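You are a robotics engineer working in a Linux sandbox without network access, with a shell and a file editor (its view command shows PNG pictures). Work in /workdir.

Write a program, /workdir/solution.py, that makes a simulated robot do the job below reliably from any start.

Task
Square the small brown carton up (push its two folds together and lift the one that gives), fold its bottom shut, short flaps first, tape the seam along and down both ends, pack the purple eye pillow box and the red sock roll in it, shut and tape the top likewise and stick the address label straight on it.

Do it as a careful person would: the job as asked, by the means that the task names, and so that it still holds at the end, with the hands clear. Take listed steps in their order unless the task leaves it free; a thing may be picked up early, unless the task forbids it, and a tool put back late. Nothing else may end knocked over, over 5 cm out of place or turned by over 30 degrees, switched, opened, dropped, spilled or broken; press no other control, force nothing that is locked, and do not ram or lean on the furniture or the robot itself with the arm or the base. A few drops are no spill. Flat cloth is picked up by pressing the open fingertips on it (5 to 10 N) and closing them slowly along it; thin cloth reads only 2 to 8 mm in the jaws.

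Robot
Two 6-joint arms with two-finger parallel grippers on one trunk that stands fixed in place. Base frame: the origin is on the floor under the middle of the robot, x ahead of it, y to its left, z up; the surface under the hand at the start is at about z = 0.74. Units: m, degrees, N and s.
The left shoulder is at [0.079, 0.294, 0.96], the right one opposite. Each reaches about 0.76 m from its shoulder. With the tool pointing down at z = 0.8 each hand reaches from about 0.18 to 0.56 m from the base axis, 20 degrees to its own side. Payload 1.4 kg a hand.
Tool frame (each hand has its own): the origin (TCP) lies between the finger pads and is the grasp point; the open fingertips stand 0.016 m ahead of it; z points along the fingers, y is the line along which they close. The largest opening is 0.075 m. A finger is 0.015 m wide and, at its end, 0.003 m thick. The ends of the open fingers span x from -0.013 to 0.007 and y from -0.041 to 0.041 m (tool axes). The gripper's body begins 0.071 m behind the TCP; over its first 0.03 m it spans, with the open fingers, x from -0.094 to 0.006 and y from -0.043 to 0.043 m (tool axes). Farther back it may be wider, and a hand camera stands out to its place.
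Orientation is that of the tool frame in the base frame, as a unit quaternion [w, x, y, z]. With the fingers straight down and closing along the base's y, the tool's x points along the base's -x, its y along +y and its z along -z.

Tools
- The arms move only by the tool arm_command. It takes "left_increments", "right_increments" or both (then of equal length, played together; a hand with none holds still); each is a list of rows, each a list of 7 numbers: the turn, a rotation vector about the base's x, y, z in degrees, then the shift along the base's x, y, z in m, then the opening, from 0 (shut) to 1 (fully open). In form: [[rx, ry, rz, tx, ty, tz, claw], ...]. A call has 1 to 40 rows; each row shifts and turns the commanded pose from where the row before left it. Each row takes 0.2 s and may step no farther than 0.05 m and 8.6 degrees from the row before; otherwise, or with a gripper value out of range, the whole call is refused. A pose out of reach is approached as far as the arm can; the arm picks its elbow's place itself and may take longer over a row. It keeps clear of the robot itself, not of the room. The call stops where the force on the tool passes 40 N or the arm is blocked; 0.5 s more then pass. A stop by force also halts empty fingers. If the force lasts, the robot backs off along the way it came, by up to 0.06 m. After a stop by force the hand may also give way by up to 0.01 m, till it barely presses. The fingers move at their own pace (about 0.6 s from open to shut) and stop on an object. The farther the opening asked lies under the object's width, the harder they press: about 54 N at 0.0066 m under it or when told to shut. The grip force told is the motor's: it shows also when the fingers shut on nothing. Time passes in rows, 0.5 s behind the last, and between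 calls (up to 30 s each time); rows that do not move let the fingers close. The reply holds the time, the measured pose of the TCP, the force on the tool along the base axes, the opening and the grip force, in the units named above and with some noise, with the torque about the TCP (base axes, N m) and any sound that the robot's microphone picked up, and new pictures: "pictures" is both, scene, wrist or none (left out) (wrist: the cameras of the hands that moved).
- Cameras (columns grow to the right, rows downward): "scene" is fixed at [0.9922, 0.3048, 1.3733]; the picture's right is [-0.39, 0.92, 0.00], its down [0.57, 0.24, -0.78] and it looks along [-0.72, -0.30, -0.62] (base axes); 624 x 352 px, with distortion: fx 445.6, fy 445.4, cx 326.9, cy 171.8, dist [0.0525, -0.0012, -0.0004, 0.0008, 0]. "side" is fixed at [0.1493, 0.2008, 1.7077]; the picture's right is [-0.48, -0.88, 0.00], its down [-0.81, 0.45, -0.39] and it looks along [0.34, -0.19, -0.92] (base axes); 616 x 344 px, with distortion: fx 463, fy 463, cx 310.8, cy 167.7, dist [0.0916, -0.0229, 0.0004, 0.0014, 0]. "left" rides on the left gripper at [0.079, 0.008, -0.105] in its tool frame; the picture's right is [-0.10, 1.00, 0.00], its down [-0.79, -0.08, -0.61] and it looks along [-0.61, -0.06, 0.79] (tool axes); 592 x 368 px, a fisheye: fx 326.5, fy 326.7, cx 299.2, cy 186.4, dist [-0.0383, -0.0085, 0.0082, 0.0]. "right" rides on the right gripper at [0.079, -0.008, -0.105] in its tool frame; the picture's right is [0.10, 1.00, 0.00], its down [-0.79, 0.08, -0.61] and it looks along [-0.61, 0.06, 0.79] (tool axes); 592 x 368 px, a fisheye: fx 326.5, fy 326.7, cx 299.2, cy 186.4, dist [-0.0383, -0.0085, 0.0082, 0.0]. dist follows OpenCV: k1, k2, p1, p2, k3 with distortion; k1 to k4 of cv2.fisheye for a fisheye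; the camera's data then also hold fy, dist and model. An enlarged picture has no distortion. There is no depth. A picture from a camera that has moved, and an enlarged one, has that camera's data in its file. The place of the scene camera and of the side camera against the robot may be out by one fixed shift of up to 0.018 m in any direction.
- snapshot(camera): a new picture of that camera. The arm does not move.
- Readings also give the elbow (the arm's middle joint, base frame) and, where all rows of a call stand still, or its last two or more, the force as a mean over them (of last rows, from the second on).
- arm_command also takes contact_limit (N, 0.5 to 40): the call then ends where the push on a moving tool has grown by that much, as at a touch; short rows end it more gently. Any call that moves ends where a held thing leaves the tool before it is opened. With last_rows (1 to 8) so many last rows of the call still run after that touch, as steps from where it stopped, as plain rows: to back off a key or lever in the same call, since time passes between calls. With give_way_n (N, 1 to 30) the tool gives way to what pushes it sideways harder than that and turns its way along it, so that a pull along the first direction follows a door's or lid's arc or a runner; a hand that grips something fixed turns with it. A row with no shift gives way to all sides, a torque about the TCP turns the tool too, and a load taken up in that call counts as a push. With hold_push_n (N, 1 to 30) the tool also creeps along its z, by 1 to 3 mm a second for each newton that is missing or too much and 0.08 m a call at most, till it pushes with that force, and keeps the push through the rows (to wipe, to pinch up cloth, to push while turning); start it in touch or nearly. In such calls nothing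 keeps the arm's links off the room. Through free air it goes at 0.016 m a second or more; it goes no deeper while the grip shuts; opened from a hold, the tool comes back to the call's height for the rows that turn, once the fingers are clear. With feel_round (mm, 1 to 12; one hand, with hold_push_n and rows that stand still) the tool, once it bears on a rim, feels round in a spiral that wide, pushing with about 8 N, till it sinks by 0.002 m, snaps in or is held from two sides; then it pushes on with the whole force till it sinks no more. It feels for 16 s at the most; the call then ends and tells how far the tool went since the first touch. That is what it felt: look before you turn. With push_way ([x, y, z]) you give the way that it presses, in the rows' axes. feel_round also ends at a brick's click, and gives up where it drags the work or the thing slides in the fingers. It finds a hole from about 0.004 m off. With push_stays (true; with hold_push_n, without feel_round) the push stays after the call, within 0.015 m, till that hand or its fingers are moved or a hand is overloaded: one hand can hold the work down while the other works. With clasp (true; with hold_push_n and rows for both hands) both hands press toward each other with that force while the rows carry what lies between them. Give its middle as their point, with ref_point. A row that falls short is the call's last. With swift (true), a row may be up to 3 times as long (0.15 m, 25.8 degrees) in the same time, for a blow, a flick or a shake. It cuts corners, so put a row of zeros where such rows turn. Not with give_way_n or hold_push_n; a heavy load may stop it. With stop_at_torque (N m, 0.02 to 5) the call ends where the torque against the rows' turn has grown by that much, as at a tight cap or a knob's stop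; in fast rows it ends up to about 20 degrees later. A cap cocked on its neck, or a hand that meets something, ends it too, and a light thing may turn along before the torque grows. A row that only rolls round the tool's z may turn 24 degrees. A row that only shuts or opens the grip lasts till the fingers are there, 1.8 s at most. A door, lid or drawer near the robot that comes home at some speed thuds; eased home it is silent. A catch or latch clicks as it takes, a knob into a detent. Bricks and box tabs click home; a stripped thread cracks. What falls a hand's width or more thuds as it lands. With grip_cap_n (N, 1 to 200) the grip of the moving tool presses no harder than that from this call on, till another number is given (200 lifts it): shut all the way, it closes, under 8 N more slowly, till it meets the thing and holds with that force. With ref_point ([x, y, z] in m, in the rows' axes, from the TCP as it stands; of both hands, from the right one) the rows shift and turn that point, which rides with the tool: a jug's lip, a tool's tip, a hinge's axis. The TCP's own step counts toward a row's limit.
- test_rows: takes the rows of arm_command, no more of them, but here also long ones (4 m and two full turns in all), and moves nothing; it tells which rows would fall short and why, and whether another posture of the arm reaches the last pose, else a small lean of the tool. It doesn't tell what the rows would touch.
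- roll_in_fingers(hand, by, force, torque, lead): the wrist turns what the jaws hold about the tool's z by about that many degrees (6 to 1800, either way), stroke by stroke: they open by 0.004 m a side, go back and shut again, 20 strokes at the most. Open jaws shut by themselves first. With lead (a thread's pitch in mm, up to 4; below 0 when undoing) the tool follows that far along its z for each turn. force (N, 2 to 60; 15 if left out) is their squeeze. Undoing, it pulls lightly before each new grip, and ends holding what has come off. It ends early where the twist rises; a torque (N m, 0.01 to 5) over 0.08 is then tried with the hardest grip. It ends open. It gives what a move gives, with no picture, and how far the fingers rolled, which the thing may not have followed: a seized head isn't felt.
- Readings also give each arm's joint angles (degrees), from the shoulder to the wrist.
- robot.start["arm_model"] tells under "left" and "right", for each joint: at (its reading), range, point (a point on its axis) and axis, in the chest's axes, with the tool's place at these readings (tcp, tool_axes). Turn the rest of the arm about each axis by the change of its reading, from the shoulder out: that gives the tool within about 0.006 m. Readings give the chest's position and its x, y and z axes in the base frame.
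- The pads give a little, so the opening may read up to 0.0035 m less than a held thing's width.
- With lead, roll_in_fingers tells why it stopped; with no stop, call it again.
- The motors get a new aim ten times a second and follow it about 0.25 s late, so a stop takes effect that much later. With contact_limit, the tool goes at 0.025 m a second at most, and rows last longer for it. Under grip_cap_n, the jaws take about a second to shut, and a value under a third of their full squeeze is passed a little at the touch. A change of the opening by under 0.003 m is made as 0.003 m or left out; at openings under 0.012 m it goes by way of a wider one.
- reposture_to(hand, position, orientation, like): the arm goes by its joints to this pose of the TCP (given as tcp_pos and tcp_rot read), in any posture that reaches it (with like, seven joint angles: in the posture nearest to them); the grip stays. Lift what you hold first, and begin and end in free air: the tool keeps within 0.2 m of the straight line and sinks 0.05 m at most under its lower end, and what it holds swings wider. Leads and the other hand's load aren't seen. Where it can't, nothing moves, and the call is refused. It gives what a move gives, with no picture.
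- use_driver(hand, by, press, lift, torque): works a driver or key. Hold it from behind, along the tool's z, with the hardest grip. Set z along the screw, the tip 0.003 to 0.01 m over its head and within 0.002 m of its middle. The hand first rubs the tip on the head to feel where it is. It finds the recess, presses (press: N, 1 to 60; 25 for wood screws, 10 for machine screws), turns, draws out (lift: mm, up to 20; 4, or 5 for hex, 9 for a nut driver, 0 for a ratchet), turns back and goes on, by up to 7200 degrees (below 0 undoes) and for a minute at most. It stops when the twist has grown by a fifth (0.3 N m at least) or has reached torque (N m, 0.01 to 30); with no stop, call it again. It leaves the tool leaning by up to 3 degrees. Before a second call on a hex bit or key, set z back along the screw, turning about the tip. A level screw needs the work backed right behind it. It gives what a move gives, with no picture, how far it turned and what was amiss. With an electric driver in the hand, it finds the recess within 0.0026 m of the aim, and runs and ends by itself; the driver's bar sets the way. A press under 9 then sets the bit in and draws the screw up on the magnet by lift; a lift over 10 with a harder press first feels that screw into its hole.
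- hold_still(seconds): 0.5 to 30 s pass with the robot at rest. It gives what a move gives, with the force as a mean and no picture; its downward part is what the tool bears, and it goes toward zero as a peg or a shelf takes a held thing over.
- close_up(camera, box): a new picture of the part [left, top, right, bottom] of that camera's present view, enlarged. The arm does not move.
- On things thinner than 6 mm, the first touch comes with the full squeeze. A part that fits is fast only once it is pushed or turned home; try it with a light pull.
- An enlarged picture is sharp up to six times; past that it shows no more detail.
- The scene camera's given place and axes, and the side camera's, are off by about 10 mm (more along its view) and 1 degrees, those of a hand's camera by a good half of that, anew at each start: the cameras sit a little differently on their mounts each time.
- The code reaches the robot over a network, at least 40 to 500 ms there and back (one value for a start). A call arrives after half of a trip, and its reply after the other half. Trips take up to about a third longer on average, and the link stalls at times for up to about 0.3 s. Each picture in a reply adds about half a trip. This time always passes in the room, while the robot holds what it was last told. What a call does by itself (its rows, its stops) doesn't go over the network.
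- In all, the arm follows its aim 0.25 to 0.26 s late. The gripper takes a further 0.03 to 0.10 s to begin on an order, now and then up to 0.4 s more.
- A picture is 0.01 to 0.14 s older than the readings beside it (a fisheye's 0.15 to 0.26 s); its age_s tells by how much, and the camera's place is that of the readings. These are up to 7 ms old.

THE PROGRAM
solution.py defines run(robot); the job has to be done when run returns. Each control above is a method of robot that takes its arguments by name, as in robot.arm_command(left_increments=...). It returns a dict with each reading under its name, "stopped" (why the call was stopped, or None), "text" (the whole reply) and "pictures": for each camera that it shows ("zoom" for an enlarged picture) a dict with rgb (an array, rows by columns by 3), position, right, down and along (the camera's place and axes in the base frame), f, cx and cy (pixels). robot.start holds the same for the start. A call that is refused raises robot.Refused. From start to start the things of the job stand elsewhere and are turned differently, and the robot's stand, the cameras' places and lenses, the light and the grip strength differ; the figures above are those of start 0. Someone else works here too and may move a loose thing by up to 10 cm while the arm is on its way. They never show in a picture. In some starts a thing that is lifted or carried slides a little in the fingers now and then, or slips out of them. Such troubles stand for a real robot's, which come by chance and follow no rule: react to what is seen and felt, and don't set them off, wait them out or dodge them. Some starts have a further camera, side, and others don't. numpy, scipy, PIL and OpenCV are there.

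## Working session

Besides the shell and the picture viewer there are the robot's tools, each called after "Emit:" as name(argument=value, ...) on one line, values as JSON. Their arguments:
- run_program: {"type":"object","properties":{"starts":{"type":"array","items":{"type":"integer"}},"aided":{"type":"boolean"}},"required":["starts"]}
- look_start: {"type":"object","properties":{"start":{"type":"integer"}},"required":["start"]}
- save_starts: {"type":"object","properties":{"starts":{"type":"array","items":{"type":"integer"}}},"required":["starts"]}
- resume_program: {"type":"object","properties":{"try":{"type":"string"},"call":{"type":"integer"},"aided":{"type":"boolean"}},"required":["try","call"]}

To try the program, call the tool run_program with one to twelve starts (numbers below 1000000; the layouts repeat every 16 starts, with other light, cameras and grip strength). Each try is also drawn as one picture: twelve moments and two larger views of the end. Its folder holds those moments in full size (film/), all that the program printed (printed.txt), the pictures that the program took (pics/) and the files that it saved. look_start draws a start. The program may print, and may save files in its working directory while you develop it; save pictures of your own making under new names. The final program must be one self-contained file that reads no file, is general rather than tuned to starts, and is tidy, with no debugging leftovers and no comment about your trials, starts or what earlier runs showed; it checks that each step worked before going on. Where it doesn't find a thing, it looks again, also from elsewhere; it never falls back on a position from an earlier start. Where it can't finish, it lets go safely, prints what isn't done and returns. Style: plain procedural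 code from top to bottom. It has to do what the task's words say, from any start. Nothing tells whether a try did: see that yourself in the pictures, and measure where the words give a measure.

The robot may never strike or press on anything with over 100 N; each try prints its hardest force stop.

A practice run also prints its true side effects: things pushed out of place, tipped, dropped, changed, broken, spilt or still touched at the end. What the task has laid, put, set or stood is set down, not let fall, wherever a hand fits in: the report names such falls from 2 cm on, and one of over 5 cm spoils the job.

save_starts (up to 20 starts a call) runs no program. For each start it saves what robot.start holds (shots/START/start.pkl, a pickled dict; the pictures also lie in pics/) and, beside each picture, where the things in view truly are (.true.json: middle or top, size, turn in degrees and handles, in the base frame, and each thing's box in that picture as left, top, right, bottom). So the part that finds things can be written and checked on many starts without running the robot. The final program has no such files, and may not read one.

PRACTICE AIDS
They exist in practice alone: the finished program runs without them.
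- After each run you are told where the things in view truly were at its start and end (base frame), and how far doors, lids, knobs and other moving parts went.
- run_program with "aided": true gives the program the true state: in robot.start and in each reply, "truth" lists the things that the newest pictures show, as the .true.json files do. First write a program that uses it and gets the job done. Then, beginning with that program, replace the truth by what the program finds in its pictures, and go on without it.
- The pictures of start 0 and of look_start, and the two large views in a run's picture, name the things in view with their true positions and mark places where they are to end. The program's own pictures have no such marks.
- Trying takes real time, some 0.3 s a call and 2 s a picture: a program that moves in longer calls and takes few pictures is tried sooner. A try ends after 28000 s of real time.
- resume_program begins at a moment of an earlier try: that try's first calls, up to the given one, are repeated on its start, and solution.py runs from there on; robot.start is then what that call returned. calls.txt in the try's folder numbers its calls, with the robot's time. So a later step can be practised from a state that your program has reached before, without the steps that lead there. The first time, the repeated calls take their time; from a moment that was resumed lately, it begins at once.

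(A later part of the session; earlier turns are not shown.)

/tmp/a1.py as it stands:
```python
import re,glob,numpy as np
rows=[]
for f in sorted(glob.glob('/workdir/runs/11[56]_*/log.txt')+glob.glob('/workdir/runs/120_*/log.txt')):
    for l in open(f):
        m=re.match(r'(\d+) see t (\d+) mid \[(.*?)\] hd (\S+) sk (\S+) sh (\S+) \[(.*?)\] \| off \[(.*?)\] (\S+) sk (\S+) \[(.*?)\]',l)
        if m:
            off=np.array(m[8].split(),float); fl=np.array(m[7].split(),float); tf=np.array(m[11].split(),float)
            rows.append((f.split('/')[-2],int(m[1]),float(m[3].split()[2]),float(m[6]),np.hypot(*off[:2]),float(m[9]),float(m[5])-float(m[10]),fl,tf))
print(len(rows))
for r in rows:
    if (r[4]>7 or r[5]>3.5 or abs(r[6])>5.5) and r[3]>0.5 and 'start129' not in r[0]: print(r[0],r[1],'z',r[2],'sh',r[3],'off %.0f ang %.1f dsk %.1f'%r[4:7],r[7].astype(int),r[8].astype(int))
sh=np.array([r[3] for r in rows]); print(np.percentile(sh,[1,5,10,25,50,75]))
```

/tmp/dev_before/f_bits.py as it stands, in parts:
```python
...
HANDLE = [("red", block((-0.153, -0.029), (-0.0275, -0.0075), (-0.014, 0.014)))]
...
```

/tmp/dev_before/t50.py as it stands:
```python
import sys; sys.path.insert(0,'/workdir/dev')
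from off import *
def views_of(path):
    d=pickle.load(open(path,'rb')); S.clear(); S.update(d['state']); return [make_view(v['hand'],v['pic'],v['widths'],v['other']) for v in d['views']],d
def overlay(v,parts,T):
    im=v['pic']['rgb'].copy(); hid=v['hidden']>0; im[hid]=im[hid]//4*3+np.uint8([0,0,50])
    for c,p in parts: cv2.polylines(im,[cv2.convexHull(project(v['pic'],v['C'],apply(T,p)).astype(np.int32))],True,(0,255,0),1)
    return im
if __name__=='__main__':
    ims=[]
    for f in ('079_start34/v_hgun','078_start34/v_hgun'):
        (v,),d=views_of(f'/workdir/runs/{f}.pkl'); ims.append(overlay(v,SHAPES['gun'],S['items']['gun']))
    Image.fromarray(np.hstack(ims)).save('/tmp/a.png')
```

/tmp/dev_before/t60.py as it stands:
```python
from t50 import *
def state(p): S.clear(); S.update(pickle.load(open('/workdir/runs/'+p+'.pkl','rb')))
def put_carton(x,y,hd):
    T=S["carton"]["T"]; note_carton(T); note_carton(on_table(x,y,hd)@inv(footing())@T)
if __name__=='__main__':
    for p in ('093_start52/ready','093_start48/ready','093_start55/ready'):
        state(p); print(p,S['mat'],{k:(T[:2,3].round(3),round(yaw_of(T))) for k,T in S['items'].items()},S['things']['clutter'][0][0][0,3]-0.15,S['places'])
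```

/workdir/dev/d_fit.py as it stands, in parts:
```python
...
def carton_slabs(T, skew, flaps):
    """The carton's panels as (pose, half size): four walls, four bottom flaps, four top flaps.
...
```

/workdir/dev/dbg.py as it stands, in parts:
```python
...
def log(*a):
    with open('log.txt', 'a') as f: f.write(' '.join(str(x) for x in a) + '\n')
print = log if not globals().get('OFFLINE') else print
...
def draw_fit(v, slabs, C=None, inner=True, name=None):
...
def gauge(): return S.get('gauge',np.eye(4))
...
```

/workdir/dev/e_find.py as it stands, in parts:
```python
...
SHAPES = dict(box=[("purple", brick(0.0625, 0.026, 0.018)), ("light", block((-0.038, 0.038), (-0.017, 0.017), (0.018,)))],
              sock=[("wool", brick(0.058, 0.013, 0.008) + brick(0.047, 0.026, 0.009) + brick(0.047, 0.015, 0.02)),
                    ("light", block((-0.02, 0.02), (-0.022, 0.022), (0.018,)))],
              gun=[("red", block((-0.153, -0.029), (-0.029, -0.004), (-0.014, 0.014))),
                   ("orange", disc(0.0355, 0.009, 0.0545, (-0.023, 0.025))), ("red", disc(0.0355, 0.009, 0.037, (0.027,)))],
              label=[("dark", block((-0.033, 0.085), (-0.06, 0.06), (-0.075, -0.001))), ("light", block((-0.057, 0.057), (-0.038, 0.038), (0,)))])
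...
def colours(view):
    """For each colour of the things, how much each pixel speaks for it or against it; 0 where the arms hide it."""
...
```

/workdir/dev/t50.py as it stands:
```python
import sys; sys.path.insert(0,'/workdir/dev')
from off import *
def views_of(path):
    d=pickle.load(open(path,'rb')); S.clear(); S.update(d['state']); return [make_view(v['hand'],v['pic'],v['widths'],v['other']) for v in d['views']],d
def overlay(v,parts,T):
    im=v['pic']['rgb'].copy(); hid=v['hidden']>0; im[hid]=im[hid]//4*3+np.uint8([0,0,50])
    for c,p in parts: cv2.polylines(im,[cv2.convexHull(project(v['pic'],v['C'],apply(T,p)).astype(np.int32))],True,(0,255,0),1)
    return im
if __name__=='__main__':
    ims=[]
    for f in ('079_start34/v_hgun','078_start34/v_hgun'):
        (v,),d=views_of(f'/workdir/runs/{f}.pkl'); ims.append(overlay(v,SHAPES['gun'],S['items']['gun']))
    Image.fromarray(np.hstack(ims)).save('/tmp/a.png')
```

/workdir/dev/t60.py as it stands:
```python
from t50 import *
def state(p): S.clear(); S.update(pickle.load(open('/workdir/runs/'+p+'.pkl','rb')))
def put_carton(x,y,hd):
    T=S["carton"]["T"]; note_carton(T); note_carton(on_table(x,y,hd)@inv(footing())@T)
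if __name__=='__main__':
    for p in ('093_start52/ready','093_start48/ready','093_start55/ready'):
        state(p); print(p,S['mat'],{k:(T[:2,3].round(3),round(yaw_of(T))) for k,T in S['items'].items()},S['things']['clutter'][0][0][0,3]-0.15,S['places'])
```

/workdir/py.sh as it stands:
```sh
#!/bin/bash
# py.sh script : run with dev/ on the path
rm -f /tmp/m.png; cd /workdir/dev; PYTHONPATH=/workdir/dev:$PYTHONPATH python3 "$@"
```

```bash
cd /workdir; cp /tmp/d_fit_old.py dev/d_fit.py; cat > /tmp/v1.py <<'E'
from t60 import *
ims=[]
for f in sys.argv[1:]:
    views,d=views_of(f'/workdir/runs/{f}.pkl'); t=d['true']; row=[]
    for v in views:
        im=draw_fit(v,carton_slabs(gauge()@t['T'],t['skew'],t['flaps'])); row.append(im)
    ims.append(np.hstack(row))
Image.fromarray(np.vstack(ims)).save('/tmp/m.png')
E
./py.sh /tmp/v1.py 120_start120/v_c06 116_start106/v_c08 120_start122/v_c05
```

```text
(no output)
```

View /tmp/m.png

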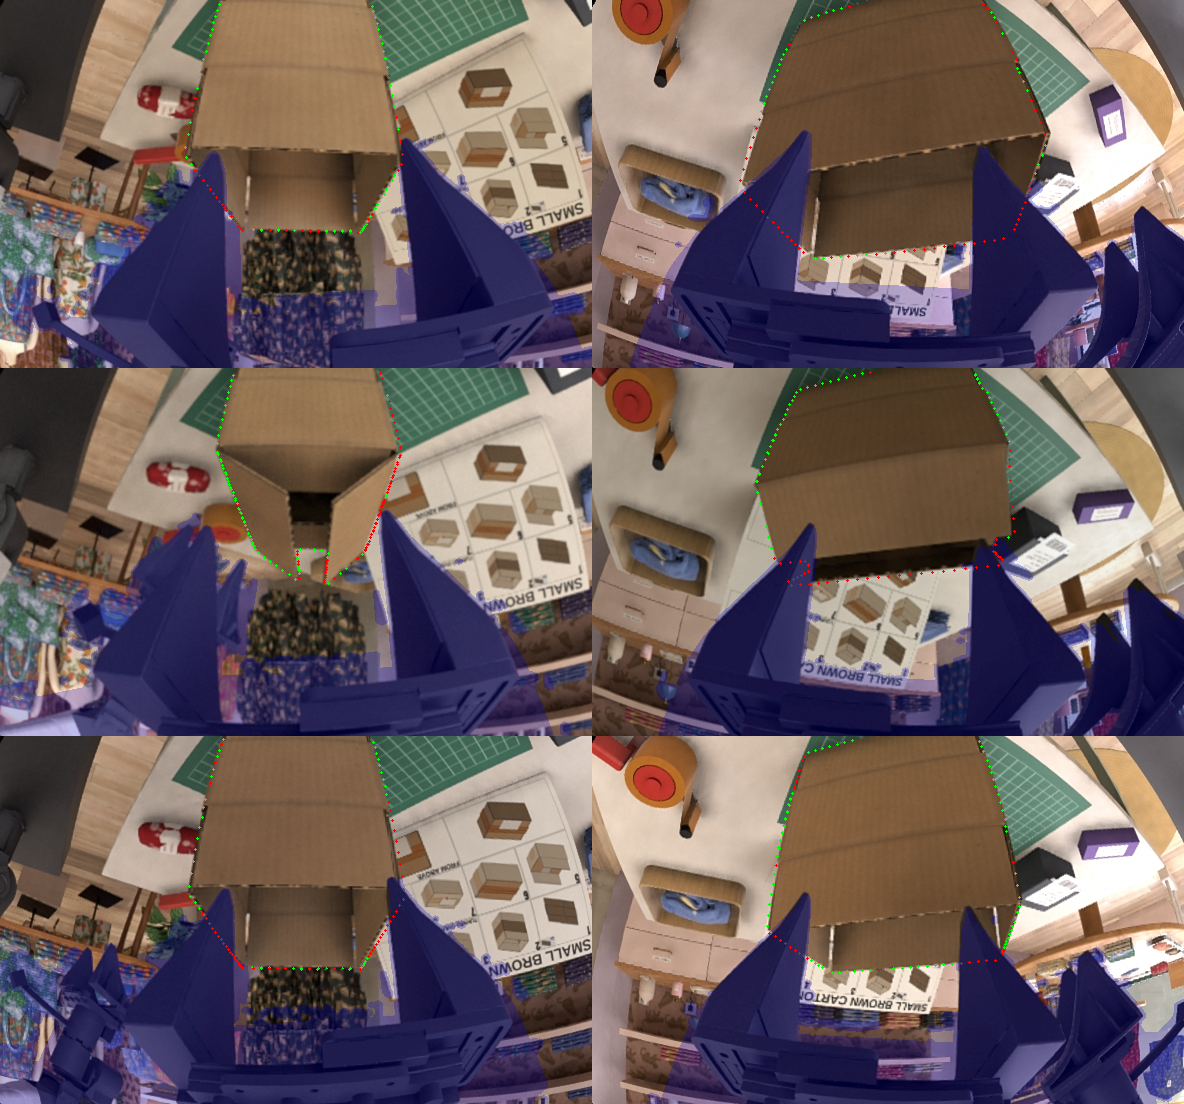

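```bash
cd /workdir; cat >> /tmp/a1.py <<'E'
import collections
c=collections.defaultdict(collections.Counter)
for f in sorted(glob.glob('/workdir/runs/11[0-6]_*/log.txt')+glob.glob('/workdir/runs/120_*/log.txt')):
    for l in open(f):
        m=re.match(r'(\d+) see t (\d+) mid \[(.*?)\] hd (\S+) sk (\S+) sh (\S+) \[(.*?)\] \| off \[(.*?)\] (\S+) sk (\S+) \[(.*?)\]',l)
        if m and float(m[3].split()[2])>0.85:
            tf=np.array(m[11].split(),float); c[(int((tf[1::2]>60).sum()),int((tf[::2]>30).sum()))][int(m[10])]+=1
for k in c: print(k,sorted(c[k].items()))
E
python3 /tmp/a1.py | tail -8; grep -n "skew\"\]\|loose" dev/[a-i]_*.py | cut -c1-190; cat dev/h_tape.py
```

```text
120_start122 5 z 0.867 sh 0.6 off 11 ang 6.7 dsk 12.0 [0 0 0 0] [1 1 1 0]
120_start122 6 z 0.867 sh 0.51 off 12 ang 7.2 dsk 12.5 [ 3  3  0 -6] [1 1 1 0]
120_start125 4 z 0.867 sh 0.65 off 11 ang 7.0 dsk 12.8 [0 0 0 0] [0 0 1 0]
[0.44   0.54   0.58   0.6425 0.72   0.8075]
(0, 0) [(67, 6), (80, 2), (81, 4), (82, 21), (83, 10), (84, 12), (85, 5), (86, 12), (87, 16), (88, 10)]
(2, 0) [(87, 43), (88, 2), (89, 2), (90, 9)]
(2, 1) [(87, 25), (88, 14), (90, 5), (91, 4), (92, 3)]
(2, 2) [(87, 107), (88, 72)]
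dev/e_find.py:3:# ---------------------------------------------------------------- finding the loose things
dev/e_find.py:197:def fit_carton(views, guesses, loose, free):
dev/e_find.py:199:    skew, flaps = S["carton"]["skew"], S["carton"]["flaps"].copy()
dev/e_find.py:203:        return pose(turn(EZ, x[2]), centre + (x[0], x[1], 0)) @ shifted(T, -centre), x[3] if loose else skew, flaps
dev/e_find.py:224:def see_carton(*guesses, loose=False, free=()):
dev/e_find.py:228:    A loose carton may be skewed, and the free flaps may stand at any angle.
dev/e_find.py:237:        best, state, clear = fit_carton(S["views"], guesses or [S["carton"]["T"]], loose, free)
dev/f_carton.py:8:    S["things"]["carton"] = carton_slabs(carton["T"], carton["skew"], carton["flaps"])
dev/f_carton.py:33:    T, skew = S["carton"]["T"], S["carton"]["skew"]
dev/f_carton.py:77:        onward = S["carton"]["skew"] < 90
dev/f_carton.py:79:        see_carton(loose=True)
dev/f_carton.py:80:        skew = S["carton"]["skew"]
dev/f_carton.py:171:def stand_up(x, y, yaw, loose):
dev/f_carton.py:192:        if see_carton(B, A, shifted(turn_about(A, heading(B) - heading(A)), (B - A)[:3, 3] * (1, 1, 0)), loose=loose) == 0:
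dev/f_carton.py:263:    flat, taped, A, B = S["carton"]["skew"] < 25, S["carton"]["flaps"][0] > 89, footing(), on_table(x, y, yaw)
dev/f_carton.py:296:            K = flap_grip(carton_slabs(np.eye(4), S["carton"]["skew"], S["carton"]["flaps"])[4 + k], 0, slant, roll)
dev/f_carton.py:321:        see_carton(S["carton"]["T"], before, loose=S["carton"]["skew"] > 25 and S["carton"]["flaps"][0] < 89)
dev/f_carton.py:376:        stand_up(*S["places"]["packing"], loose=False)
dev/g_flaps.py:11:    F = carton_slabs(S["carton"]["T"], S["carton"]["skew"], np.zeros(8))[4 + k][0]
dev/g_flaps.py:30:    return carton_slabs(S["carton"]["T"], S["carton"]["skew"], flaps)
dev/g_flaps.py:151:    see_carton(loose=not upper_end(), free=list(pair.values()))
dev/g_flaps.py:241:    see_carton(loose=not upper_end(), free=list(pair.values()))
dev/g_flaps.py:247:    see_carton(loose=not upper_end(), free=long + short)
dev/h_tape.py:152:    see_carton(loose=not upper_end(), free=long)
dev/i_job.py:12:    loose = {name: S["things"].pop(name) for name in ("gun", "sock", "box")}
dev/i_job.py:21:    S["things"].update(loose)
dev/i_job.py:32:    if S["carton"]["skew"] < 25:
dev/i_job.py:61:    if S["carton"]["skew"] < 25:
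dev/i_job.py:65:        if abs(S["carton"]["skew"] - 90) > 6:
dev/i_job.py:67:        stand_up(*S["places"]["standing"], loose=True)


# ---------------------------------------------------------------- taping

def gun_at(F, along, up, tilt, bank=0):
    """The gun's pose with its roller's middle at this place by the seam and its handle tilted forward."""
    R = turn(EY, tilt) @ turn(EX, bank) @ np.column_stack([-EZ, -EX, EY])
    return F @ at_tip(R, (along, 0, up), ROLLER)


def strokes(far):
    """The roller's places, the gun's tilts and the pushes (forward, down): to the first part of the top, and from there on."""
    first = [(-0.16, -0.02, far, 0, 0), (-0.145, -0.045, far, 0, 0), (-0.128, -0.045, far, 0, 0), (-0.128, -0.045, far, 4, 0)]
    first += [(-0.128, z, far, 7, 0) for z in (-0.045, -0.033, -0.021, -0.01)]
    first += [(-0.128, -0.003, far + 5, 2, 0), (-0.122, 0.014, far / 2 - 5, 0, 0), (-0.1, 0.016, -10, 0, 0)]
    first += [(-0.1, 0.011, -10, 0, down) for down in (0, 4, 8)] + [(s, 0.01, -10, 0, 8) for s in (-0.088, -0.076, -0.064, -0.052)]
    rest = [(s, 0.008, tilt, 0, 8) for s, tilt in zip(np.arange(-0.04, 0.105, 0.018), (-10, -10, -5, 0, 5, 10, 16, 21, 26))]
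    rest += [(0.1, 0.008, 28, 0, 4), (0.104, 0.014, 28, 0, 0), (0.138, 0.014, 28, 0, 0), (0.142, -0.006, 34, 0, 0)]
    rest += [(0.141, -0.024, 42, 0, 0), (0.133, -0.024, 50, 0, 0), (0.125, -0.024, 53, 0, 0)]
    rest += [(0.124, z, 53, -4, 0) for z in np.linspace(-0.024, -0.046 if upper_end() else -0.056, 4)]
    return first, rest


def plan_tape(F, H):
    """How well the seam at F can be taped; the gun's tilt at the far wall; the left hand's poses across the seam and beside it."""
    load, claws = S["load"]["right"], dict(S["claw"])
    S["load"]["right"], S["claw"]["right"] = balls_at("gun", inv(H)), 0.3

    def stroke(stages):
        poses = [gun_at(F, *stage[:3]) @ H for stage in stages]
        aims = [aim_at("right", T, GUN_WEIGHT * EZ, apply(inv(H), GUN_MIDDLE)) for T in poses]
        return ease("right", poses, ("carton", "gun", "arm")), np.vstack([arm_at("right", T) for T in poses]), np.vstack(aims)

    def press(T, rise, force, right):
        rating = ease("left", [T, shifted(T, rise * EZ)], ("carton", "arm"))
        if rating < 0:
            return rating
        elbow = np.r_[true_links("left", joints("left", T)[0])[2][:3, 3], 0.068]
        left = np.vstack([arm_at("left", T), elbow])
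        return min(rating, apart(left, right[1]) / 0.03, (apart(aim_at("left", T, -force * EZ), right[2]) - 0.025) / 0.035)

    def across(along, lean, roll):
        return F @ at_tip(turn(EY, lean) @ aim(-EZ, roll * EX), (along, 0, 0))

    def beside(along, lean, way, roll):
        return F @ at_tip(turn(EZ, way) @ turn(EX, lean) @ turn(EZ, roll) @ aim(-EZ, EX), (along, -0.058, 0.002))

    def worth(x):
        return min(press(beside(*x), 0.04, 15, rest), 0.8) - x[1] / 200 - abs(x[0]) * 2 + 0.3

    firsts = {far: stroke(strokes(far)[0][:2] + strokes(far)[0][5::4]) for far in (-50, -42, -34, -26)}
    far = max(firsts, key=lambda f: min(firsts[f][0], 0.6) - f / 200)
    S["claw"]["left"] = 0.6
    holding, x = max((press(across(*x), 0.075, 8, firsts[far]) - abs(x[0] - 0.05) * 5 - abs(x[1] - 20) / 200, x)
                     for x in itertools.product((0.05, 0.065), range(10, 51, 8), (1, -1)))
    S["claw"]["left"] = 0.0
    stages = strokes(far)[1]
    rest = stroke(stages[:9:3] + stages[10:16] + [stages[-1], (*stages[-1][:2], 34)])
    rough = max(itertools.product((0, 0.04), (35, 50), (25, 50), range(0, 360, 30)), key=worth)
    pressing, y = climb(lambda y: worth((*rough[:2], *y)), rough[2:], (12, 15), 2)
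    S["load"]["right"], S["claw"] = load, claws
    S["why"] = np.round([firsts[far][0], holding, rest[0], pressing, *rough[:2], *y, apart(arm_at("left", beside(*rough[:2], *y)), rest[1]), apart(aim_at("left", beside(*rough[:2], *y), -15 * EZ), rest[2])], 3)  # dev
    return min(firsts[far][0], holding, rest[0], pressing), far, across(*x), beside(*rough[:2], *y)


def hold_flaps(T):
    """Catches both long flaps with the left hand's open fingers and presses them shut."""
    def way(rise, claw):
        return shifted(T, rise * EZ), claw
    travel("left", *way(0.075, 1.0), exact=True)
    follow({"left": way}, ((0.04, 1.0), (0.03, 0.9), (0.02, 0.8), (0.01, 0.7), (0.005, 0.65), (0, 0.6), (-0.003, 0.6), (-0.003, 0.6)))
    S["carton"]["flaps"][4 * upper_end():][:4] = 90
    note_carton()


def tape_seam():
    """Holds the long flaps shut and runs the gun up one end wall, along the seam and down the other, where it cuts the tape."""
    H, F = gun_grip(1, 15), seam()
    rating, far, across, beside = plan_tape(F, H)
    print("tape", round(rating, 2), far, S["why"])  # dev
    if rating < -0.2:
        raise Trouble("the hands cannot reach along the seam")
    first, rest = strokes(far)
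    travel("right", rest_pose("right"))
    hold_flaps(across)
    take("gun", lambda: best_grip("gun", [S["items"]["gun"]], [gun_grip(1, 15)]))
    travel("right", gun_at(F, *first[0][:3]) @ H, exact=True)
    H = shifted(check_grip("gun", 0.009), 0.002 * EZ - S["first shift"])

    def roll(along, up, tilt, forward=0, down=0):
        mend(["right"], 0.8)
        push("right", F[:3, :3] @ (forward, 0, -down), apply(inv(H), ROLLER))
        move({"right": gun_at(F, along, up, tilt) @ H}, step=0.006)

    def lift_left():
        push("left")
        move({"left": S["goal"]["left"]})
        relax(["left"])
        move({"left": shifted(S["goal"]["left"], 0.04 * EZ - 0.02 * F[:3, 1])})

    roll(*first[0])
    push("left", -8 * EZ)
    move({"left": S["goal"]["left"]})
    S["heard"] = []
    for stage in first[1:]:
        roll(*stage)
    lift_left()
    travel("left", shifted(beside, 0.025 * EZ), 0.0, exact=True)
    move({"left": beside}, step=0.008)
    for force in (6, 12):
        mend(["left"], 0.8)
        push("left", -force * EZ)
        move({"left": beside})
    for stage in rest:
        if stage[4] == 4:
            push("left", -15 * EZ + 2 * F[:3, 0])
            move({"left": beside})
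        roll(*stage)
    trace_gun(F, H, stage)  # dev
    for tilt in range(46, 21, -6):
        if S["heard"][-1:] != ["snap"]:
            stage = (*stage[:2], tilt)
            roll(*stage, -4)
    print("heard", S["heard"], stage)  # dev
    roll(0.145, *stage[1:3])
    relax(["right"])
    lift_left()
    travel("left", rest_pose("left"))
    put("gun", S["items"]["gun"])


def leg_contrast(view, end):
    """How much the middle of an end wall, just under the rim, differs from the card on both sides of it."""
    strips = (apply(seam(), block((end * (LENGTH / 2 + BOARD),), w + vec(-0.005, 0, 0.005), (-0.012, -0.018, -0.024))) for w in (0, -0.04, 0.04))
    tape, *card = (np.median(sample(view["tone"], project(view["pic"], view["C"], points)), 0) for points in strips)
    return np.linalg.norm(tape - card, axis=1).min()


def tape_lies():
    """Whether the hands' cameras show tape all along the seam and down both end walls."""
    F = seam()
    far = watch("right", apply(F, (-LENGTH / 2, 0, -0.02)), 0.28, 40, 70)
    patches = [[("orange", block((s - 0.03, s + 0.03), (-0.012, 0.012), (0,)))] for s in (-0.07, 0, 0.07)]
    print("  tape seen", [(shows([view], patch, F), S["why"])[1] for patch in patches for view in S["views"]], leg_contrast(far, -1), leg_contrast(S["views"][0], 1)); S["far"] = far["pic"]["rgb"]; dump_views("t%d" % upper_end(), S["views"] + [far])  # dev
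    along = all(any(shows([view], patch, F, 0.1) for view in S["views"] + [far]) for patch in patches)
    return along and leg_contrast(far, -1) > 0.022 and leg_contrast(S["views"][0], 1) > 0.08


def tape_end():
    """Brings the carton to where the arms reach along its seam, tapes it, and sees that the tape holds."""
    long = list(flap_pair(False).values())
    see_carton(loose=not upper_end(), free=long)
    if min(S["carton"]["flaps"][long]) < 28:
        fold_long()
    clear_bench(-0.1)
    bring(*S["places"]["top" if upper_end() else "bottom"], suits=lambda: plan_tape(seam(), gun_grip(1, 15))[0] > 0.45)
    tape_seam()
    note_carton(skew=90)
    see_carton()
    if not tape_lies():
        raise Trouble("the tape does not lie along the seam and down both ends")
```

```bash
cd /workdir; ls runs/120_start129 | tr '\n' ' ' | cut -c1-600; sed -n '503,530p' runs/120_start129/calls.txt | cut -c1-200; cat dev/x55.py; cat dev/h_pack.py
```

```text
box.pkl calls.txt clear.pkl film film.png log.txt pics printed.txt ready.pkl shut1.pkl sock.pkl solution.py stood.pkl tape1.pkl trouble1.pkl trouble2.pkl trouble3.pkl trouble4.pkl trouble5.pkl turned.pkl v_c01.pkl v_c02.pkl v_c03.pkl v_c04.pkl v_c05.pkl v_c06.pkl v_c07.pkl v_c08.pkl v_c09.pkl v_c10.pkl v_c11.pkl v_c12.pkl v_c13.pkl v_c14.pkl v_c15.pkl v_c16.pkl v_c17.pkl v_c18.pkl v_c19.pkl v_c20.pkl v_c21.pkl v_c22.pkl v_c23.pkl v_c24.pkl v_c25.pkl v_c26.pkl v_c27.pkl v_c28.pkl v_c29.pkl v_c30.pkl v_c31.pkl v_c32.pkl v_c33.pkl v_c34.pkl v_c35.pkl v_c36.pkl v_c37.pkl v_c38.pkl v_c39.pkl v_c40.
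503 897.2 s snapshot
504 898.9 s arm_command
505 899.1 s snapshot
506 900.1 s arm_command
507 900.3 s snapshot
508 904.1 s arm_command
509 905.0 s reposture_to
510 906.1 s arm_command
511 912.3 s arm_command
512 913.5 s arm_command
513 914.5 s arm_command
514 915.5 s arm_command
515 916.6 s arm_command
516 917.9 s arm_command
517 919.1 s arm_command
518 920.5 s arm_command
519 921.9 s arm_command
520 923.2 s arm_command
521 924.5 s arm_command
522 925.5 s arm_command
523 926.7 s arm_command
524 927.7 s arm_command
525 929.4 s arm_command
526 930.5 s arm_command
527 936.7 s arm_command
528 936.9 s snapshot
529 940.3 s arm_command
530 940.5 s snapshot
RUN=None
@guarded
def run(robot):
    load_state(robot,RUN+'/'+STATE); F=seam(); take_stock(SIGN)
    H=gun_grip(1,15); G=inv(F)@tool('right')@inv(H); print('roller',apply(G,ROLLER),math.degrees(math.atan2(-G[0,0],-G[2,0])))
    L,R=arm_at('left',tool('left')),arm_at('right',tool('right'))
    D=np.linalg.norm(L[:,None,:3]-R[None,:,:3],axis=2)-L[:,None,3]-R[None,:,3]
    for k in np.argsort(D.ravel())[:5]:
        i,j=np.unravel_index(k,D.shape); print(i,len(L),j,len(R),D[i,j],L[i],R[j])
    i,j=np.unravel_index(D.argmin(),D.shape)
    zoom('a','scene',R[j,:3],0.2); shot('r','right'); shot('l','left')
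    try: zoom('b','side',R[j,:3],0.2)
    except Exception as e: print(e)
    print(truth('tape gun'))


# ---------------------------------------------------------------- packing

SIZES = dict(box=vec(0.125, 0.052, 0.036), sock=vec(0.116, 0.052, 0.04))


def seam():
    """The frame of the upper seam: x along it towards the robot's left, z up, origin in its middle."""
    T = S["carton"]["T"]
    along = unit(T[:3, 0] * (1, 1, 0)) * np.sign(T[1, 0])
    return pose(np.column_stack([along, np.cross(EZ, along), EZ]), middle() + EZ * (HEIGHT + BOARD) / 2)


def skin(parts):
    """Points on the edges of convex parts."""
    t = np.linspace(0, 1, 6)[:, None, None]
    pairs = [np.array(list(itertools.combinations(p, 2))) for p in parts]
    return np.unique(np.vstack([(p[:, 0] * t + p[:, 1] * (1 - t)).reshape(-1, 3) for p in pairs]).round(3), axis=0)


def room_inside(points):
    """How far points, in the seam's frame, keep from the walls and the upright flaps."""
    inside = np.minimum(LENGTH / 2 - np.abs(points[:, 0]), WIDTH / 2 - np.abs(points[:, 1]))
    return np.maximum(inside, points[:, 2] - FLAP).min()


def way_out(name, K, B):
    """How easily a thing, held with grip K, comes up and out from B in the seam's frame; and the hand's poses on that way."""
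    hand, F, size = HANDS[name], seam(), SIZES[name]
    points = np.vstack([apply(K, skin(gripper_parts(size[1] + 0.01))), skin([box_corners((np.eye(4), size / 2))])])
    rating, way = 1, [B]
    for _ in range(8):
        steps = []
        for d in itertools.product((0, -1, 1), repeat=4):
            T = pose(rot(np.radians((3 * d[0], 3 * d[1], 0))) @ way[-1][:3, :3], way[-1][:3, 3] + (0.007 * d[2], 0.005 * d[3], 0.024))
            fit = min(room_inside(apply(T, points)) / 0.012, (joints(hand, F @ T @ K)[1] - 4) / 10, 1.3)
            steps.append((fit - 0.02 * np.abs(d).sum(), T))
        fit, T = max(steps, key=lambda s: s[0])
        rating, way = min(rating, fit), way + [T]
    return rating, [F @ T @ K for T in way]


def plan_pack(name, held=None):
    """The rating of the best grip for packing a thing, or of the one it is held with; that grip; and the way out."""
    hand, A, F, size = HANDS[name], S["items"][name], seam(), SIZES[name]
    shell, options = skin(gripper_parts(size[1] + 0.01)), []
    grips = [bar_grip(end, tilt, offset) for end in (1, -1) for tilt in range(-30, 31, 5) for offset in np.arange(-0.04, 0.041, 0.008)]
    for K in grips if held is None else [held]:
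        lifting = [A @ K, shifted(A @ K, 0.05 * EZ)]
        taking = min(joints(hand, T)[1] for T in lifting) if held is None else 90
        if taking < 4 or held is None and ease(hand, lifting, ("table", "arm", name)) < 0:
            continue
        for yaw, lean in itertools.product((0, 180), (10, 15)):
            rise = size[2] / 2 + size[1] / 2 * math.sin(math.radians(lean)) - HEIGHT + BOARD
            B = pose(turn(EX, SIGN[hand] * lean) @ turn(EZ, yaw), (-0.034, SIGN[hand] * 0.032, rise))
            rating = min(room_inside(apply(B @ K, shell)) / 0.012, (min(taking, joints(hand, F @ B @ K)[1]) - 4) / 10)
            options.append((rating - abs(apply(K, (0, 0, 0.016))[0]) * 4 - lean / 100, K, B))
    best = (-1, None, None)
    for rating, K, B in sorted(options, key=lambda o: -o[0])[:6]:
        fit, way = way_out(name, K, B)
        best = max(best, (min(rating, fit), K, way), key=lambda b: b[0])
    return best


def lies_inside(name):
    """Whether a look from above shows the thing's colour within the carton's rim."""
    travel("right", rest_pose("right"))
    view = watch("left", middle(), 0.33, 75)
    rim = hull_mask(view["pic"], view["C"], [apply(seam(), block((-0.1, 0.1), (-0.07, 0.07), (0,)))])
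    count = np.count_nonzero(rim & (colours(view)[SHAPES[name][0][0]] > 0.5))
    print("  inside", name, count); dump_views("p" + name, [view]); S["views"] = [view]  # dev
    return count > 300


def pack(name):
    """Lays a thing lengthwise in the carton, to its hand's side and towards the far end."""
    hand = HANDS[name]
    if name in S["things"]:
        see_carton()
        bring(*S["places"]["packing"], near=0.03, straight=6)
        travel(OTHER[hand], rest_pose(OTHER[hand]))
        if plan_pack(name)[0] < 0.05:
            carry(name, free_spot(name, room_needed() + S["things"][name]))
        _, K, way = take(name, lambda: plan_pack(name))
        travel(hand, way[-1], exact=True)
        now = check_grip(name, 0.03)
        if gap(K, now)[0] > 0.004:
            rating, _, way = plan_pack(name, now)
            if rating < -0.3:
                raise Trouble(f"the {name} has slid too far in the fingers")
            travel(hand, way[-1], exact=True)
        for T in way[-2::-1]:
            mend([hand], 0.7)
            move({hand: T}, step=0.01)
            trace_pack(hand, T)  # dev
        unload(hand)
        move({}, {hand: (S["reply"][hand + "_grip_width"] + 0.008) / 0.075}, wait=3, grip_cap_n=200)
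        move({hand: way[1:]}, step=0.012)
    if not lies_inside(name):
        search([name])
        raise Trouble(f"the {name} is not in the carton")
```

```bash
cd /workdir; cat dev/f_bits.py; grep -vE "^heard|  spot" runs/120_start128/log.txt | cut -c1-200 | tail -52
```

```text
# ---------------------------------------------------------------- taking things and putting them down

ROLLER, GUN_MIDDLE, GUN_WEIGHT = vec(0.141, -0.0495, 0), vec(0.025, 0, -0.005), 4.5
BAR = np.array([(x, 0, 0, 0.03) for x in (-0.042, -0.014, 0.014, 0.042)])
BALLS = dict(box=BAR, sock=BAR, gun=np.array(
    [(0.0355 + 0.03 * math.cos(a), 0.009 + 0.03 * math.sin(a), 0, 0.033) for a in np.arange(6) * math.pi / 3]
    + [(0.1, -0.025, 0, 0.03), (0.141, -0.0495, 0.012, 0.016), (0.141, -0.0495, -0.012, 0.016)]
    + [(x, -0.0165, 0, 0.02) for x in np.arange(-0.14, -0.02, 0.025)]))
HANDLE = [("red", block((-0.153, -0.029), (-0.0275, -0.0075), (-0.014, 0.014)))]
JAWS = dict(box=(1.0, 0.051, 12), sock=(1.0, 0.047, 12), gun=(0.8, 0.022, 200))


def ease(hand, poses, skip=("carton", "table", "arm")):
    """How comfortably an arm follows these poses: below 0 it cannot, 1 is ample."""
    found = [joints(hand, T) for T in poses]
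    margin = min(m for _, m in found)
    jump = max([np.abs(a[0] - b[0]).max() for a, b in zip(found, found[1:])], default=0)
    if margin < 4 or jump > 70:
        return min(margin - 4, 70 - jump) / 20 - 1
    return min((margin - 4) / 20, (min(clearance(hand, q, skip) for q, _ in found) - 0.005) / 0.02, 1) + margin / 1000


def balls_at(name, T):
    return np.c_[apply(T, BALLS[name][:, :3]), BALLS[name][:, 3]]


def gun_grip(side, lean, along=-0.045, deep=0.005):
    """The tool's pose in the gun's frame, with the camera towards the roller (side 1) or away from it."""
    return pose(aim(turn(EY, -lean) @ -EZ, side * EX), (along, -0.0165, -deep))


def bar_grip(end, tilt, offset=0.0):
    """The tool's pose in the frame of the box or the sock roll."""
    return pose(turn(EZ, 90 - 90 * end), (0, 0, 0)) @ at_tip(turn(EY, tilt) @ aim(-EZ, EX), (offset, 0, -0.002), vec(0, 0, 0.016))


def best_grip(name, places, grips=None):
    """The grip that suits a thing best at all these places, with its rating."""
    hand = HANDS[name]
    if grips is None and name == "gun":
        grips = [gun_grip(-1, lean, -0.055, 0.004) for lean in (20, 5, 35)]
    elif grips is None:
        grips = [bar_grip(end, tilt, offset) for offset in (0, 0.02, -0.02, 0.04, -0.04) for tilt in (0, 15, -15, 30, -30) for end in (1, -1)]
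    claw, S["claw"][hand], best = S["claw"][hand], JAWS[name][0], (-9, None)
    for n, K in enumerate(grips):
        if n < 10 or best[0] < 0.3:
            rating = min(ease(hand, [G @ K, backed(G @ K, 0.07)], ("table", "arm", name)) for G in places)
            best = max(best, (rating - (n % 10 + n // 10) / 100, K), key=lambda b: b[0])
    S["claw"][hand] = claw
    return best


def hold(name, K):
    """Notes that a hand holds a thing with this grip."""
    hand = HANDS[name]
    S["things"].pop(name, None)
    S["held"][hand], S["load"][hand] = (name, K), balls_at(name, inv(K))
    S["weight"][hand] = apply(inv(K), GUN_MIDDLE), GUN_WEIGHT * EZ * (name == "gun")


def unload(hand):
    S["held"][hand], S["load"][hand], S["weight"][hand] = None, None, (TIP, np.zeros(3))


def holds(name):
    return 0.6 < S["reply"][HANDS[name] + "_grip_width"] / JAWS[name][1] < 1.35


def shift_seen(name, view, G):
    """How far from G, along its own axes, a picture from close by shows a thing; far off where it does not show."""
    parts = SHAPES[name] if name != "gun" else SHAPES["gun"][2:] + HANDLE
    x = climb(lambda x: likeness([view], parts, G @ pose(np.eye(3), (*x, 0)))[0], np.zeros(2), (0.012, 0.008), 5)[1]
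    seen = shows([view], parts, G @ pose(np.eye(3), (*x, 0)), 0.2)
    tell_shift(name, view, G, x)  # dev
    return vec(*x, 0) if seen else np.ones(3)


def unmoved(name):
    return np.linalg.norm(shift_seen(name, look(HANDS[name]), S["items"][name]) * (0.55 if name == "gun" else 1, 1, 1)) < 0.014


def shift_held(name, K):
    """How far from its place for this grip the hand's camera sees the box or the sock roll, or the hub of the gun."""
    view = look(HANDS[name])
    G = view["T"] @ inv(K)
    if name != "gun":
        return shift_seen(name, view, G) * EX
    if K[0, 0] < 0:
        return np.zeros(3)
    return climb(lambda d: likeness([view], SHAPES["gun"][2:], G @ pose(np.eye(3), d))[0], np.zeros(3), (0.004, 0.002, 0.004), 4)[1] * (1, 0, 1)


def check_grip(name, most):
    """Sees whether the held thing has slid or swung between the jaws, and notes and returns the grip as it is now."""
    K = S["held"][HANDS[name]][1]
    slid = shift_held(name, K) - S["first shift"]
    print("  slid", name, (slid * 1000).round(1), S["reply"][HANDS[name] + "_grip_width"])  # dev
    if holds(name) and np.linalg.norm(slid) < 0.12:
        sunk = np.clip(slid[2], -0.02, 0.02)
        swung = turn(EY, math.degrees(math.atan2(slid[2] - sunk, 0.085)))
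        hold(name, pose(swung @ K[:3, :3], K[:3, 3] - (slid[0], 0, sunk)))
    if not holds(name) or np.linalg.norm(slid) > most:
        raise Trouble(f"the {name} has slipped in the fingers")
    return shifted(K, -slid)


def take(name, choose):
    """Picks a thing up from the table with the grip that choose() gives after its rating; returns that choice."""
    hand, (claw, _, force) = HANDS[name], JAWS[name]
    for _ in range(5):
        G = locate(name)
        choice = choose()
        rating, K = choice[:2]
        if rating < -0.3:
            raise Trouble(f"the {name} cannot be gripped where it lies")
        travel(hand, backed(G @ K, 0.07), claw, exact=True)
        if not unmoved(name):
            continue
        move({hand: G @ K}, step=0.012)
        if unmoved(name):
            settle({hand: G @ K})
            move({}, {hand: 0.0}, wait=6, grip_cap_n=force)
            S["first shift"] = shift_held(name, K)
            print(f"took {name} {rating:.2f}", S["reply"][hand + "_grip_width"], (S["first shift"] * 1000).round(1))  # dev
            if holds(name) and np.linalg.norm(S["first shift"]) < 0.014:
                hold(name, K)
                move({hand: shifted(G @ K, 0.06 * EZ)}, step=0.012)
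                return choice
            move({}, {hand: claw}, wait=3, grip_cap_n=200)
        move({hand: backed(G @ K, 0.07)})
    raise Trouble(f"the {name} does not stay in the hand")


def put(name, G):
    """Sets the held thing down on the table at G."""
    hand = HANDS[name]
    T = G @ S["held"][hand][1]
    travel(hand, shifted(T, 0.05 * EZ), exact=True)
    if not holds(name):
        raise Trouble(f"the {name} is no longer in the hand")
    move({hand: shifted(T, 0.003 * EZ)}, step=0.01)
    unload(hand)
    note_item(name, G)
    move({hand: T}, wait=1)
    settle({hand: T}, 1, 0.003)
    move({}, {hand: JAWS[name][0]}, wait=3, grip_cap_n=200)
    move({hand: backed(T, 0.07)})


def spot_rating(name, G, needed):
    """How well a thing lies at G: on the table, clear of the room that is needed, and easy to take again."""
    balls = balls_at(name, G)
    bearing = balls[:9]
    free = min(room(balls, needed + [s for other, thing in S["things"].items() if other not in (name, "carton") for s in thing]),
               bearing[:, 0].min() - (S["mat"][0] - 0.185), 0.61 - np.abs(bearing[:, 1] - S["mat"][1]).max())
    if free < 0:
        return free - 1
    if name == "gun":
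        return min(free / 0.03, best_grip(name, [turn_about(G, -9), turn_about(G, 9)], [gun_grip(1, 15)])[0] + 0.15, 1)
    return min(free / 0.03, best_grip(name, [G], [bar_grip(end, tilt) for tilt in (15, -15) for end in (1, -1)])[0], 1)


def free_spot(name, needed):
    """The best place for a thing that is in the way, or for the gun to lie turned for the grip that tapes; or None."""
    A, best = S["items"][name], (0, None)
    yaws = range(48, 113, 8) if name == "gun" else heading(turn(EZ, 90) @ A[:3, :3]) + vec(0, 30, -30, 60, -60, 90)
    for x, y, yaw in itertools.product(np.arange(0.26, 0.64, 0.025), np.arange(0.22, 0.6, 0.025) * SIGN[HANDS[name]], yaws):
        G = pose(turn(EZ, yaw), (x, y, A[2, 3]))
        if name != "gun" and G[:3, 0] @ A[:3, 0] < 0:
            G = turn_about(G, 180)
        cost = 0.6 * gap(A, G)[0] + gap(A, G)[1] / 900
        rating = min(spot_rating(name, G, needed), 0.8) if 0.8 - cost > best[0] else 0
        if rating - cost > best[0]:
            best = max(best, (min(rating, best_grip(name, [A, G])[0] + 0.2) - cost, G), key=lambda b: b[0])
    print("  spot", name, round(best[0], 2), best[1] is not None and (best[1][:2, 3].round(3), round(yaw_of(best[1]))))  # dev
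    return best[1]


def carry(name, G):
    if G is None:
        raise Trouble(f"there is no place to move the {name} to")
    take(name, lambda: best_grip(name, [S["items"][name], G]))
    put(name, G)
   shift 27 gun [-2.  0.] 0.46/0.79 [-1. -3.  0.]
   shift 28 gun [-34.   1.] 0.66/0.44 [-1. -3.  0.]
gun [ 0.456 -0.461] 53 0.69/1.00 off [1 3 0] 2.2 tilt 0
   shift 29 gun [-1. -1.] 0.47/0.79 [-1. -3.  0.]
   shift 30 gun [-34.   0.] 0.69/0.44 [-1. -3.  0.]
gun [ 0.455 -0.461] 53 0.69/1.00 off [1 3 0] 2.5 tilt 0
   shift 31 gun [ 0. -0.] 0.47/0.80 [-1. -3.  0.]
   shift 32 gun [-34.   1.] 0.69/0.44 [-1. -3.  0.]
gun [ 0.456 -0.461] 54 0.69/1.00 off [1 3 0] 2.9 tilt 0
   shift 33 gun [-1.  0.] 0.45/0.80 [-1. -3.  0.]
   shift 34 gun [-30.   2.] 0.62/0.46 [-1. -3.  0.]
gun [ 0.455 -0.461] 53 0.68/1.00 off [1 3 0] 1.8 tilt 0
   shift 35 gun [-3. -2.] 0.50/0.78 [-1. -3.  0.]
   shift 36 gun [-28.  -1.] 0.69/0.46 [-1. -3.  0.]
RETRY t 1411 call 789 the gun does not stay in the hand ['put_gun_back', 'carry', 'take']
== trouble2 789
gun [ 0.455 -0.461] 53 0.68/1.00 off [0 4 0] 1.8 tilt 0
home free 1.36
gun [ 0.455 -0.461] 53 0.68/1.00 off [0 4 0] 2.2 tilt 0
   shift 37 gun [-3. -2.] 0.49/0.77 [-0. -4.  0.]
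   shift 38 gun [-32.  -0.] 0.69/0.45 [-0. -4.  0.]
gun [ 0.456 -0.461] 54 0.69/1.00 off [1 3 0] 2.9 tilt 0
   shift 39 gun [2. 1.] 0.42/0.81 [-1. -3.  0.]
   shift 40 gun [-39.   4.] 0.60/0.42 [-1. -3.  0.]
gun [ 0.456 -0.461] 54 0.69/1.00 off [1 3 0] 2.9 tilt 0
   shift 41 gun [-1.  1.] 0.43/0.79 [-1. -3.  0.]
   shift 42 gun [-35.   4.] 0.58/0.44 [-1. -3.  0.]
gun [ 0.456 -0.461] 54 0.69/1.00 off [1 3 0] 2.9 tilt 0
   shift 43 gun [-1.  1.] 0.44/0.80 [-1. -3.  0.]
   shift 44 gun [-34.   3.] 0.60/0.44 [-1. -3.  0.]
gun [ 0.456 -0.461] 54 0.69/1.00 off [1 3 0] 2.9 tilt 0
   shift 45 gun [0. 0.] 0.48/0.80 [-1. -3.  0.]
   shift 46 gun [-31.   2.] 0.63/0.46 [-1. -3.  0.]
RETRY t 1498 call 844 the gun does not stay in the hand ['put_gun_back', 'carry', 'take']
== trouble3 844
gun [ 0.455 -0.461] 53 0.68/1.00 off [0 4 0] 2.5 tilt 0
home free 1.36
gun [ 0.454 -0.461] 53 0.68/1.00 off [0 4 0] 1.8 tilt 0
   shift 47 gun [-2. -3.] 0.51/0.79 [-0. -4.  0.]
   shift 48 gun [-34.  -2.] 0.70/0.44 [-0. -4.  0.]
gun [ 0.455 -0.461] 53 0.68/1.00 off [1 3 0] 2.5 tilt 0
   shift 49 gun [ 0. -0.] 0.46/0.79 [-1. -3.  0.]
   shift 50 gun [-34.   2.] 0.63/0.44 [-1. -3.  0.]
gun [ 0.456 -0.461] 54 0.69/1.00 off [1 3 0] 3.3 tilt 0
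   shift 51 gun [1. 2.] 0.41/0.81 [-1. -3.  0.]
   shift 52 gun [-33.   4.] 0.62/0.44 [-1. -3.  0.]
gun [ 0.455 -0.46 ] 53 0.69/1.00 off [1 4 0] 1.8 tilt 0
   shift 53 gun [-2. -2.] 0.52/0.78 [-1. -4.  0.]
   shift 54 gun [-15.  -1.] 0.65/0.59 [-1. -4.  0.]
took gun 1.03 0.0217 [0. 0. 0.]
gun [ 0.449 -0.446] 5 0.65/1.00 off [-2  2  0] 1.5 tilt 0
== back t 1590 real 69 call 903
```

```bash
cd /workdir; cat > /tmp/v2.py <<'E'
from t60 import *
ims=[]
for f in sys.argv[1:]:
    (v,),d=views_of(f'/workdir/runs/{f}.pkl'); a=overlay(v,SHAPES['gun'][2:]+HANDLE,d['G']); c=colours(v)['red']; b=np.dstack([(c*127+128).astype(np.uint8)]*3); ims.append(np.hstack([a,b]))
Image.fromarray(np.vstack(ims)).save('/tmp/m.png')
E
./py.sh /tmp/v2.py 120_start128/v_h27gun 120_start128/v_h28gun; grep -h "shift.*gun" runs/11[56]*/log.txt runs/120*/log.txt | sed 's/.*gun \[\s*\(-\?[0-9]*\)\..*/\1/' | sort -n | uniq -c | tr '\n' ';'
```

```text
      2 -39;      1 -35;      7 -34;      2 -33;      3 -32;      3 -31;      2 -30;      2 -28;      1 -27;      3 -26;      1 -17;      1 -15;      2 -12;      2 -11;      2 -10;      7 -8;      3 -7;      3 -6;     11 -5;      6 -4;     13 -3;     28 -2;     26 -1;     31 0;     30 1;     69 2;     15 3;     12 4;      8 5;      3 6;      5 7;      4 8;      2 9;      5 10;      1 11;      1 12;      1 13;      2 14;      1 15;      1 16;
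```

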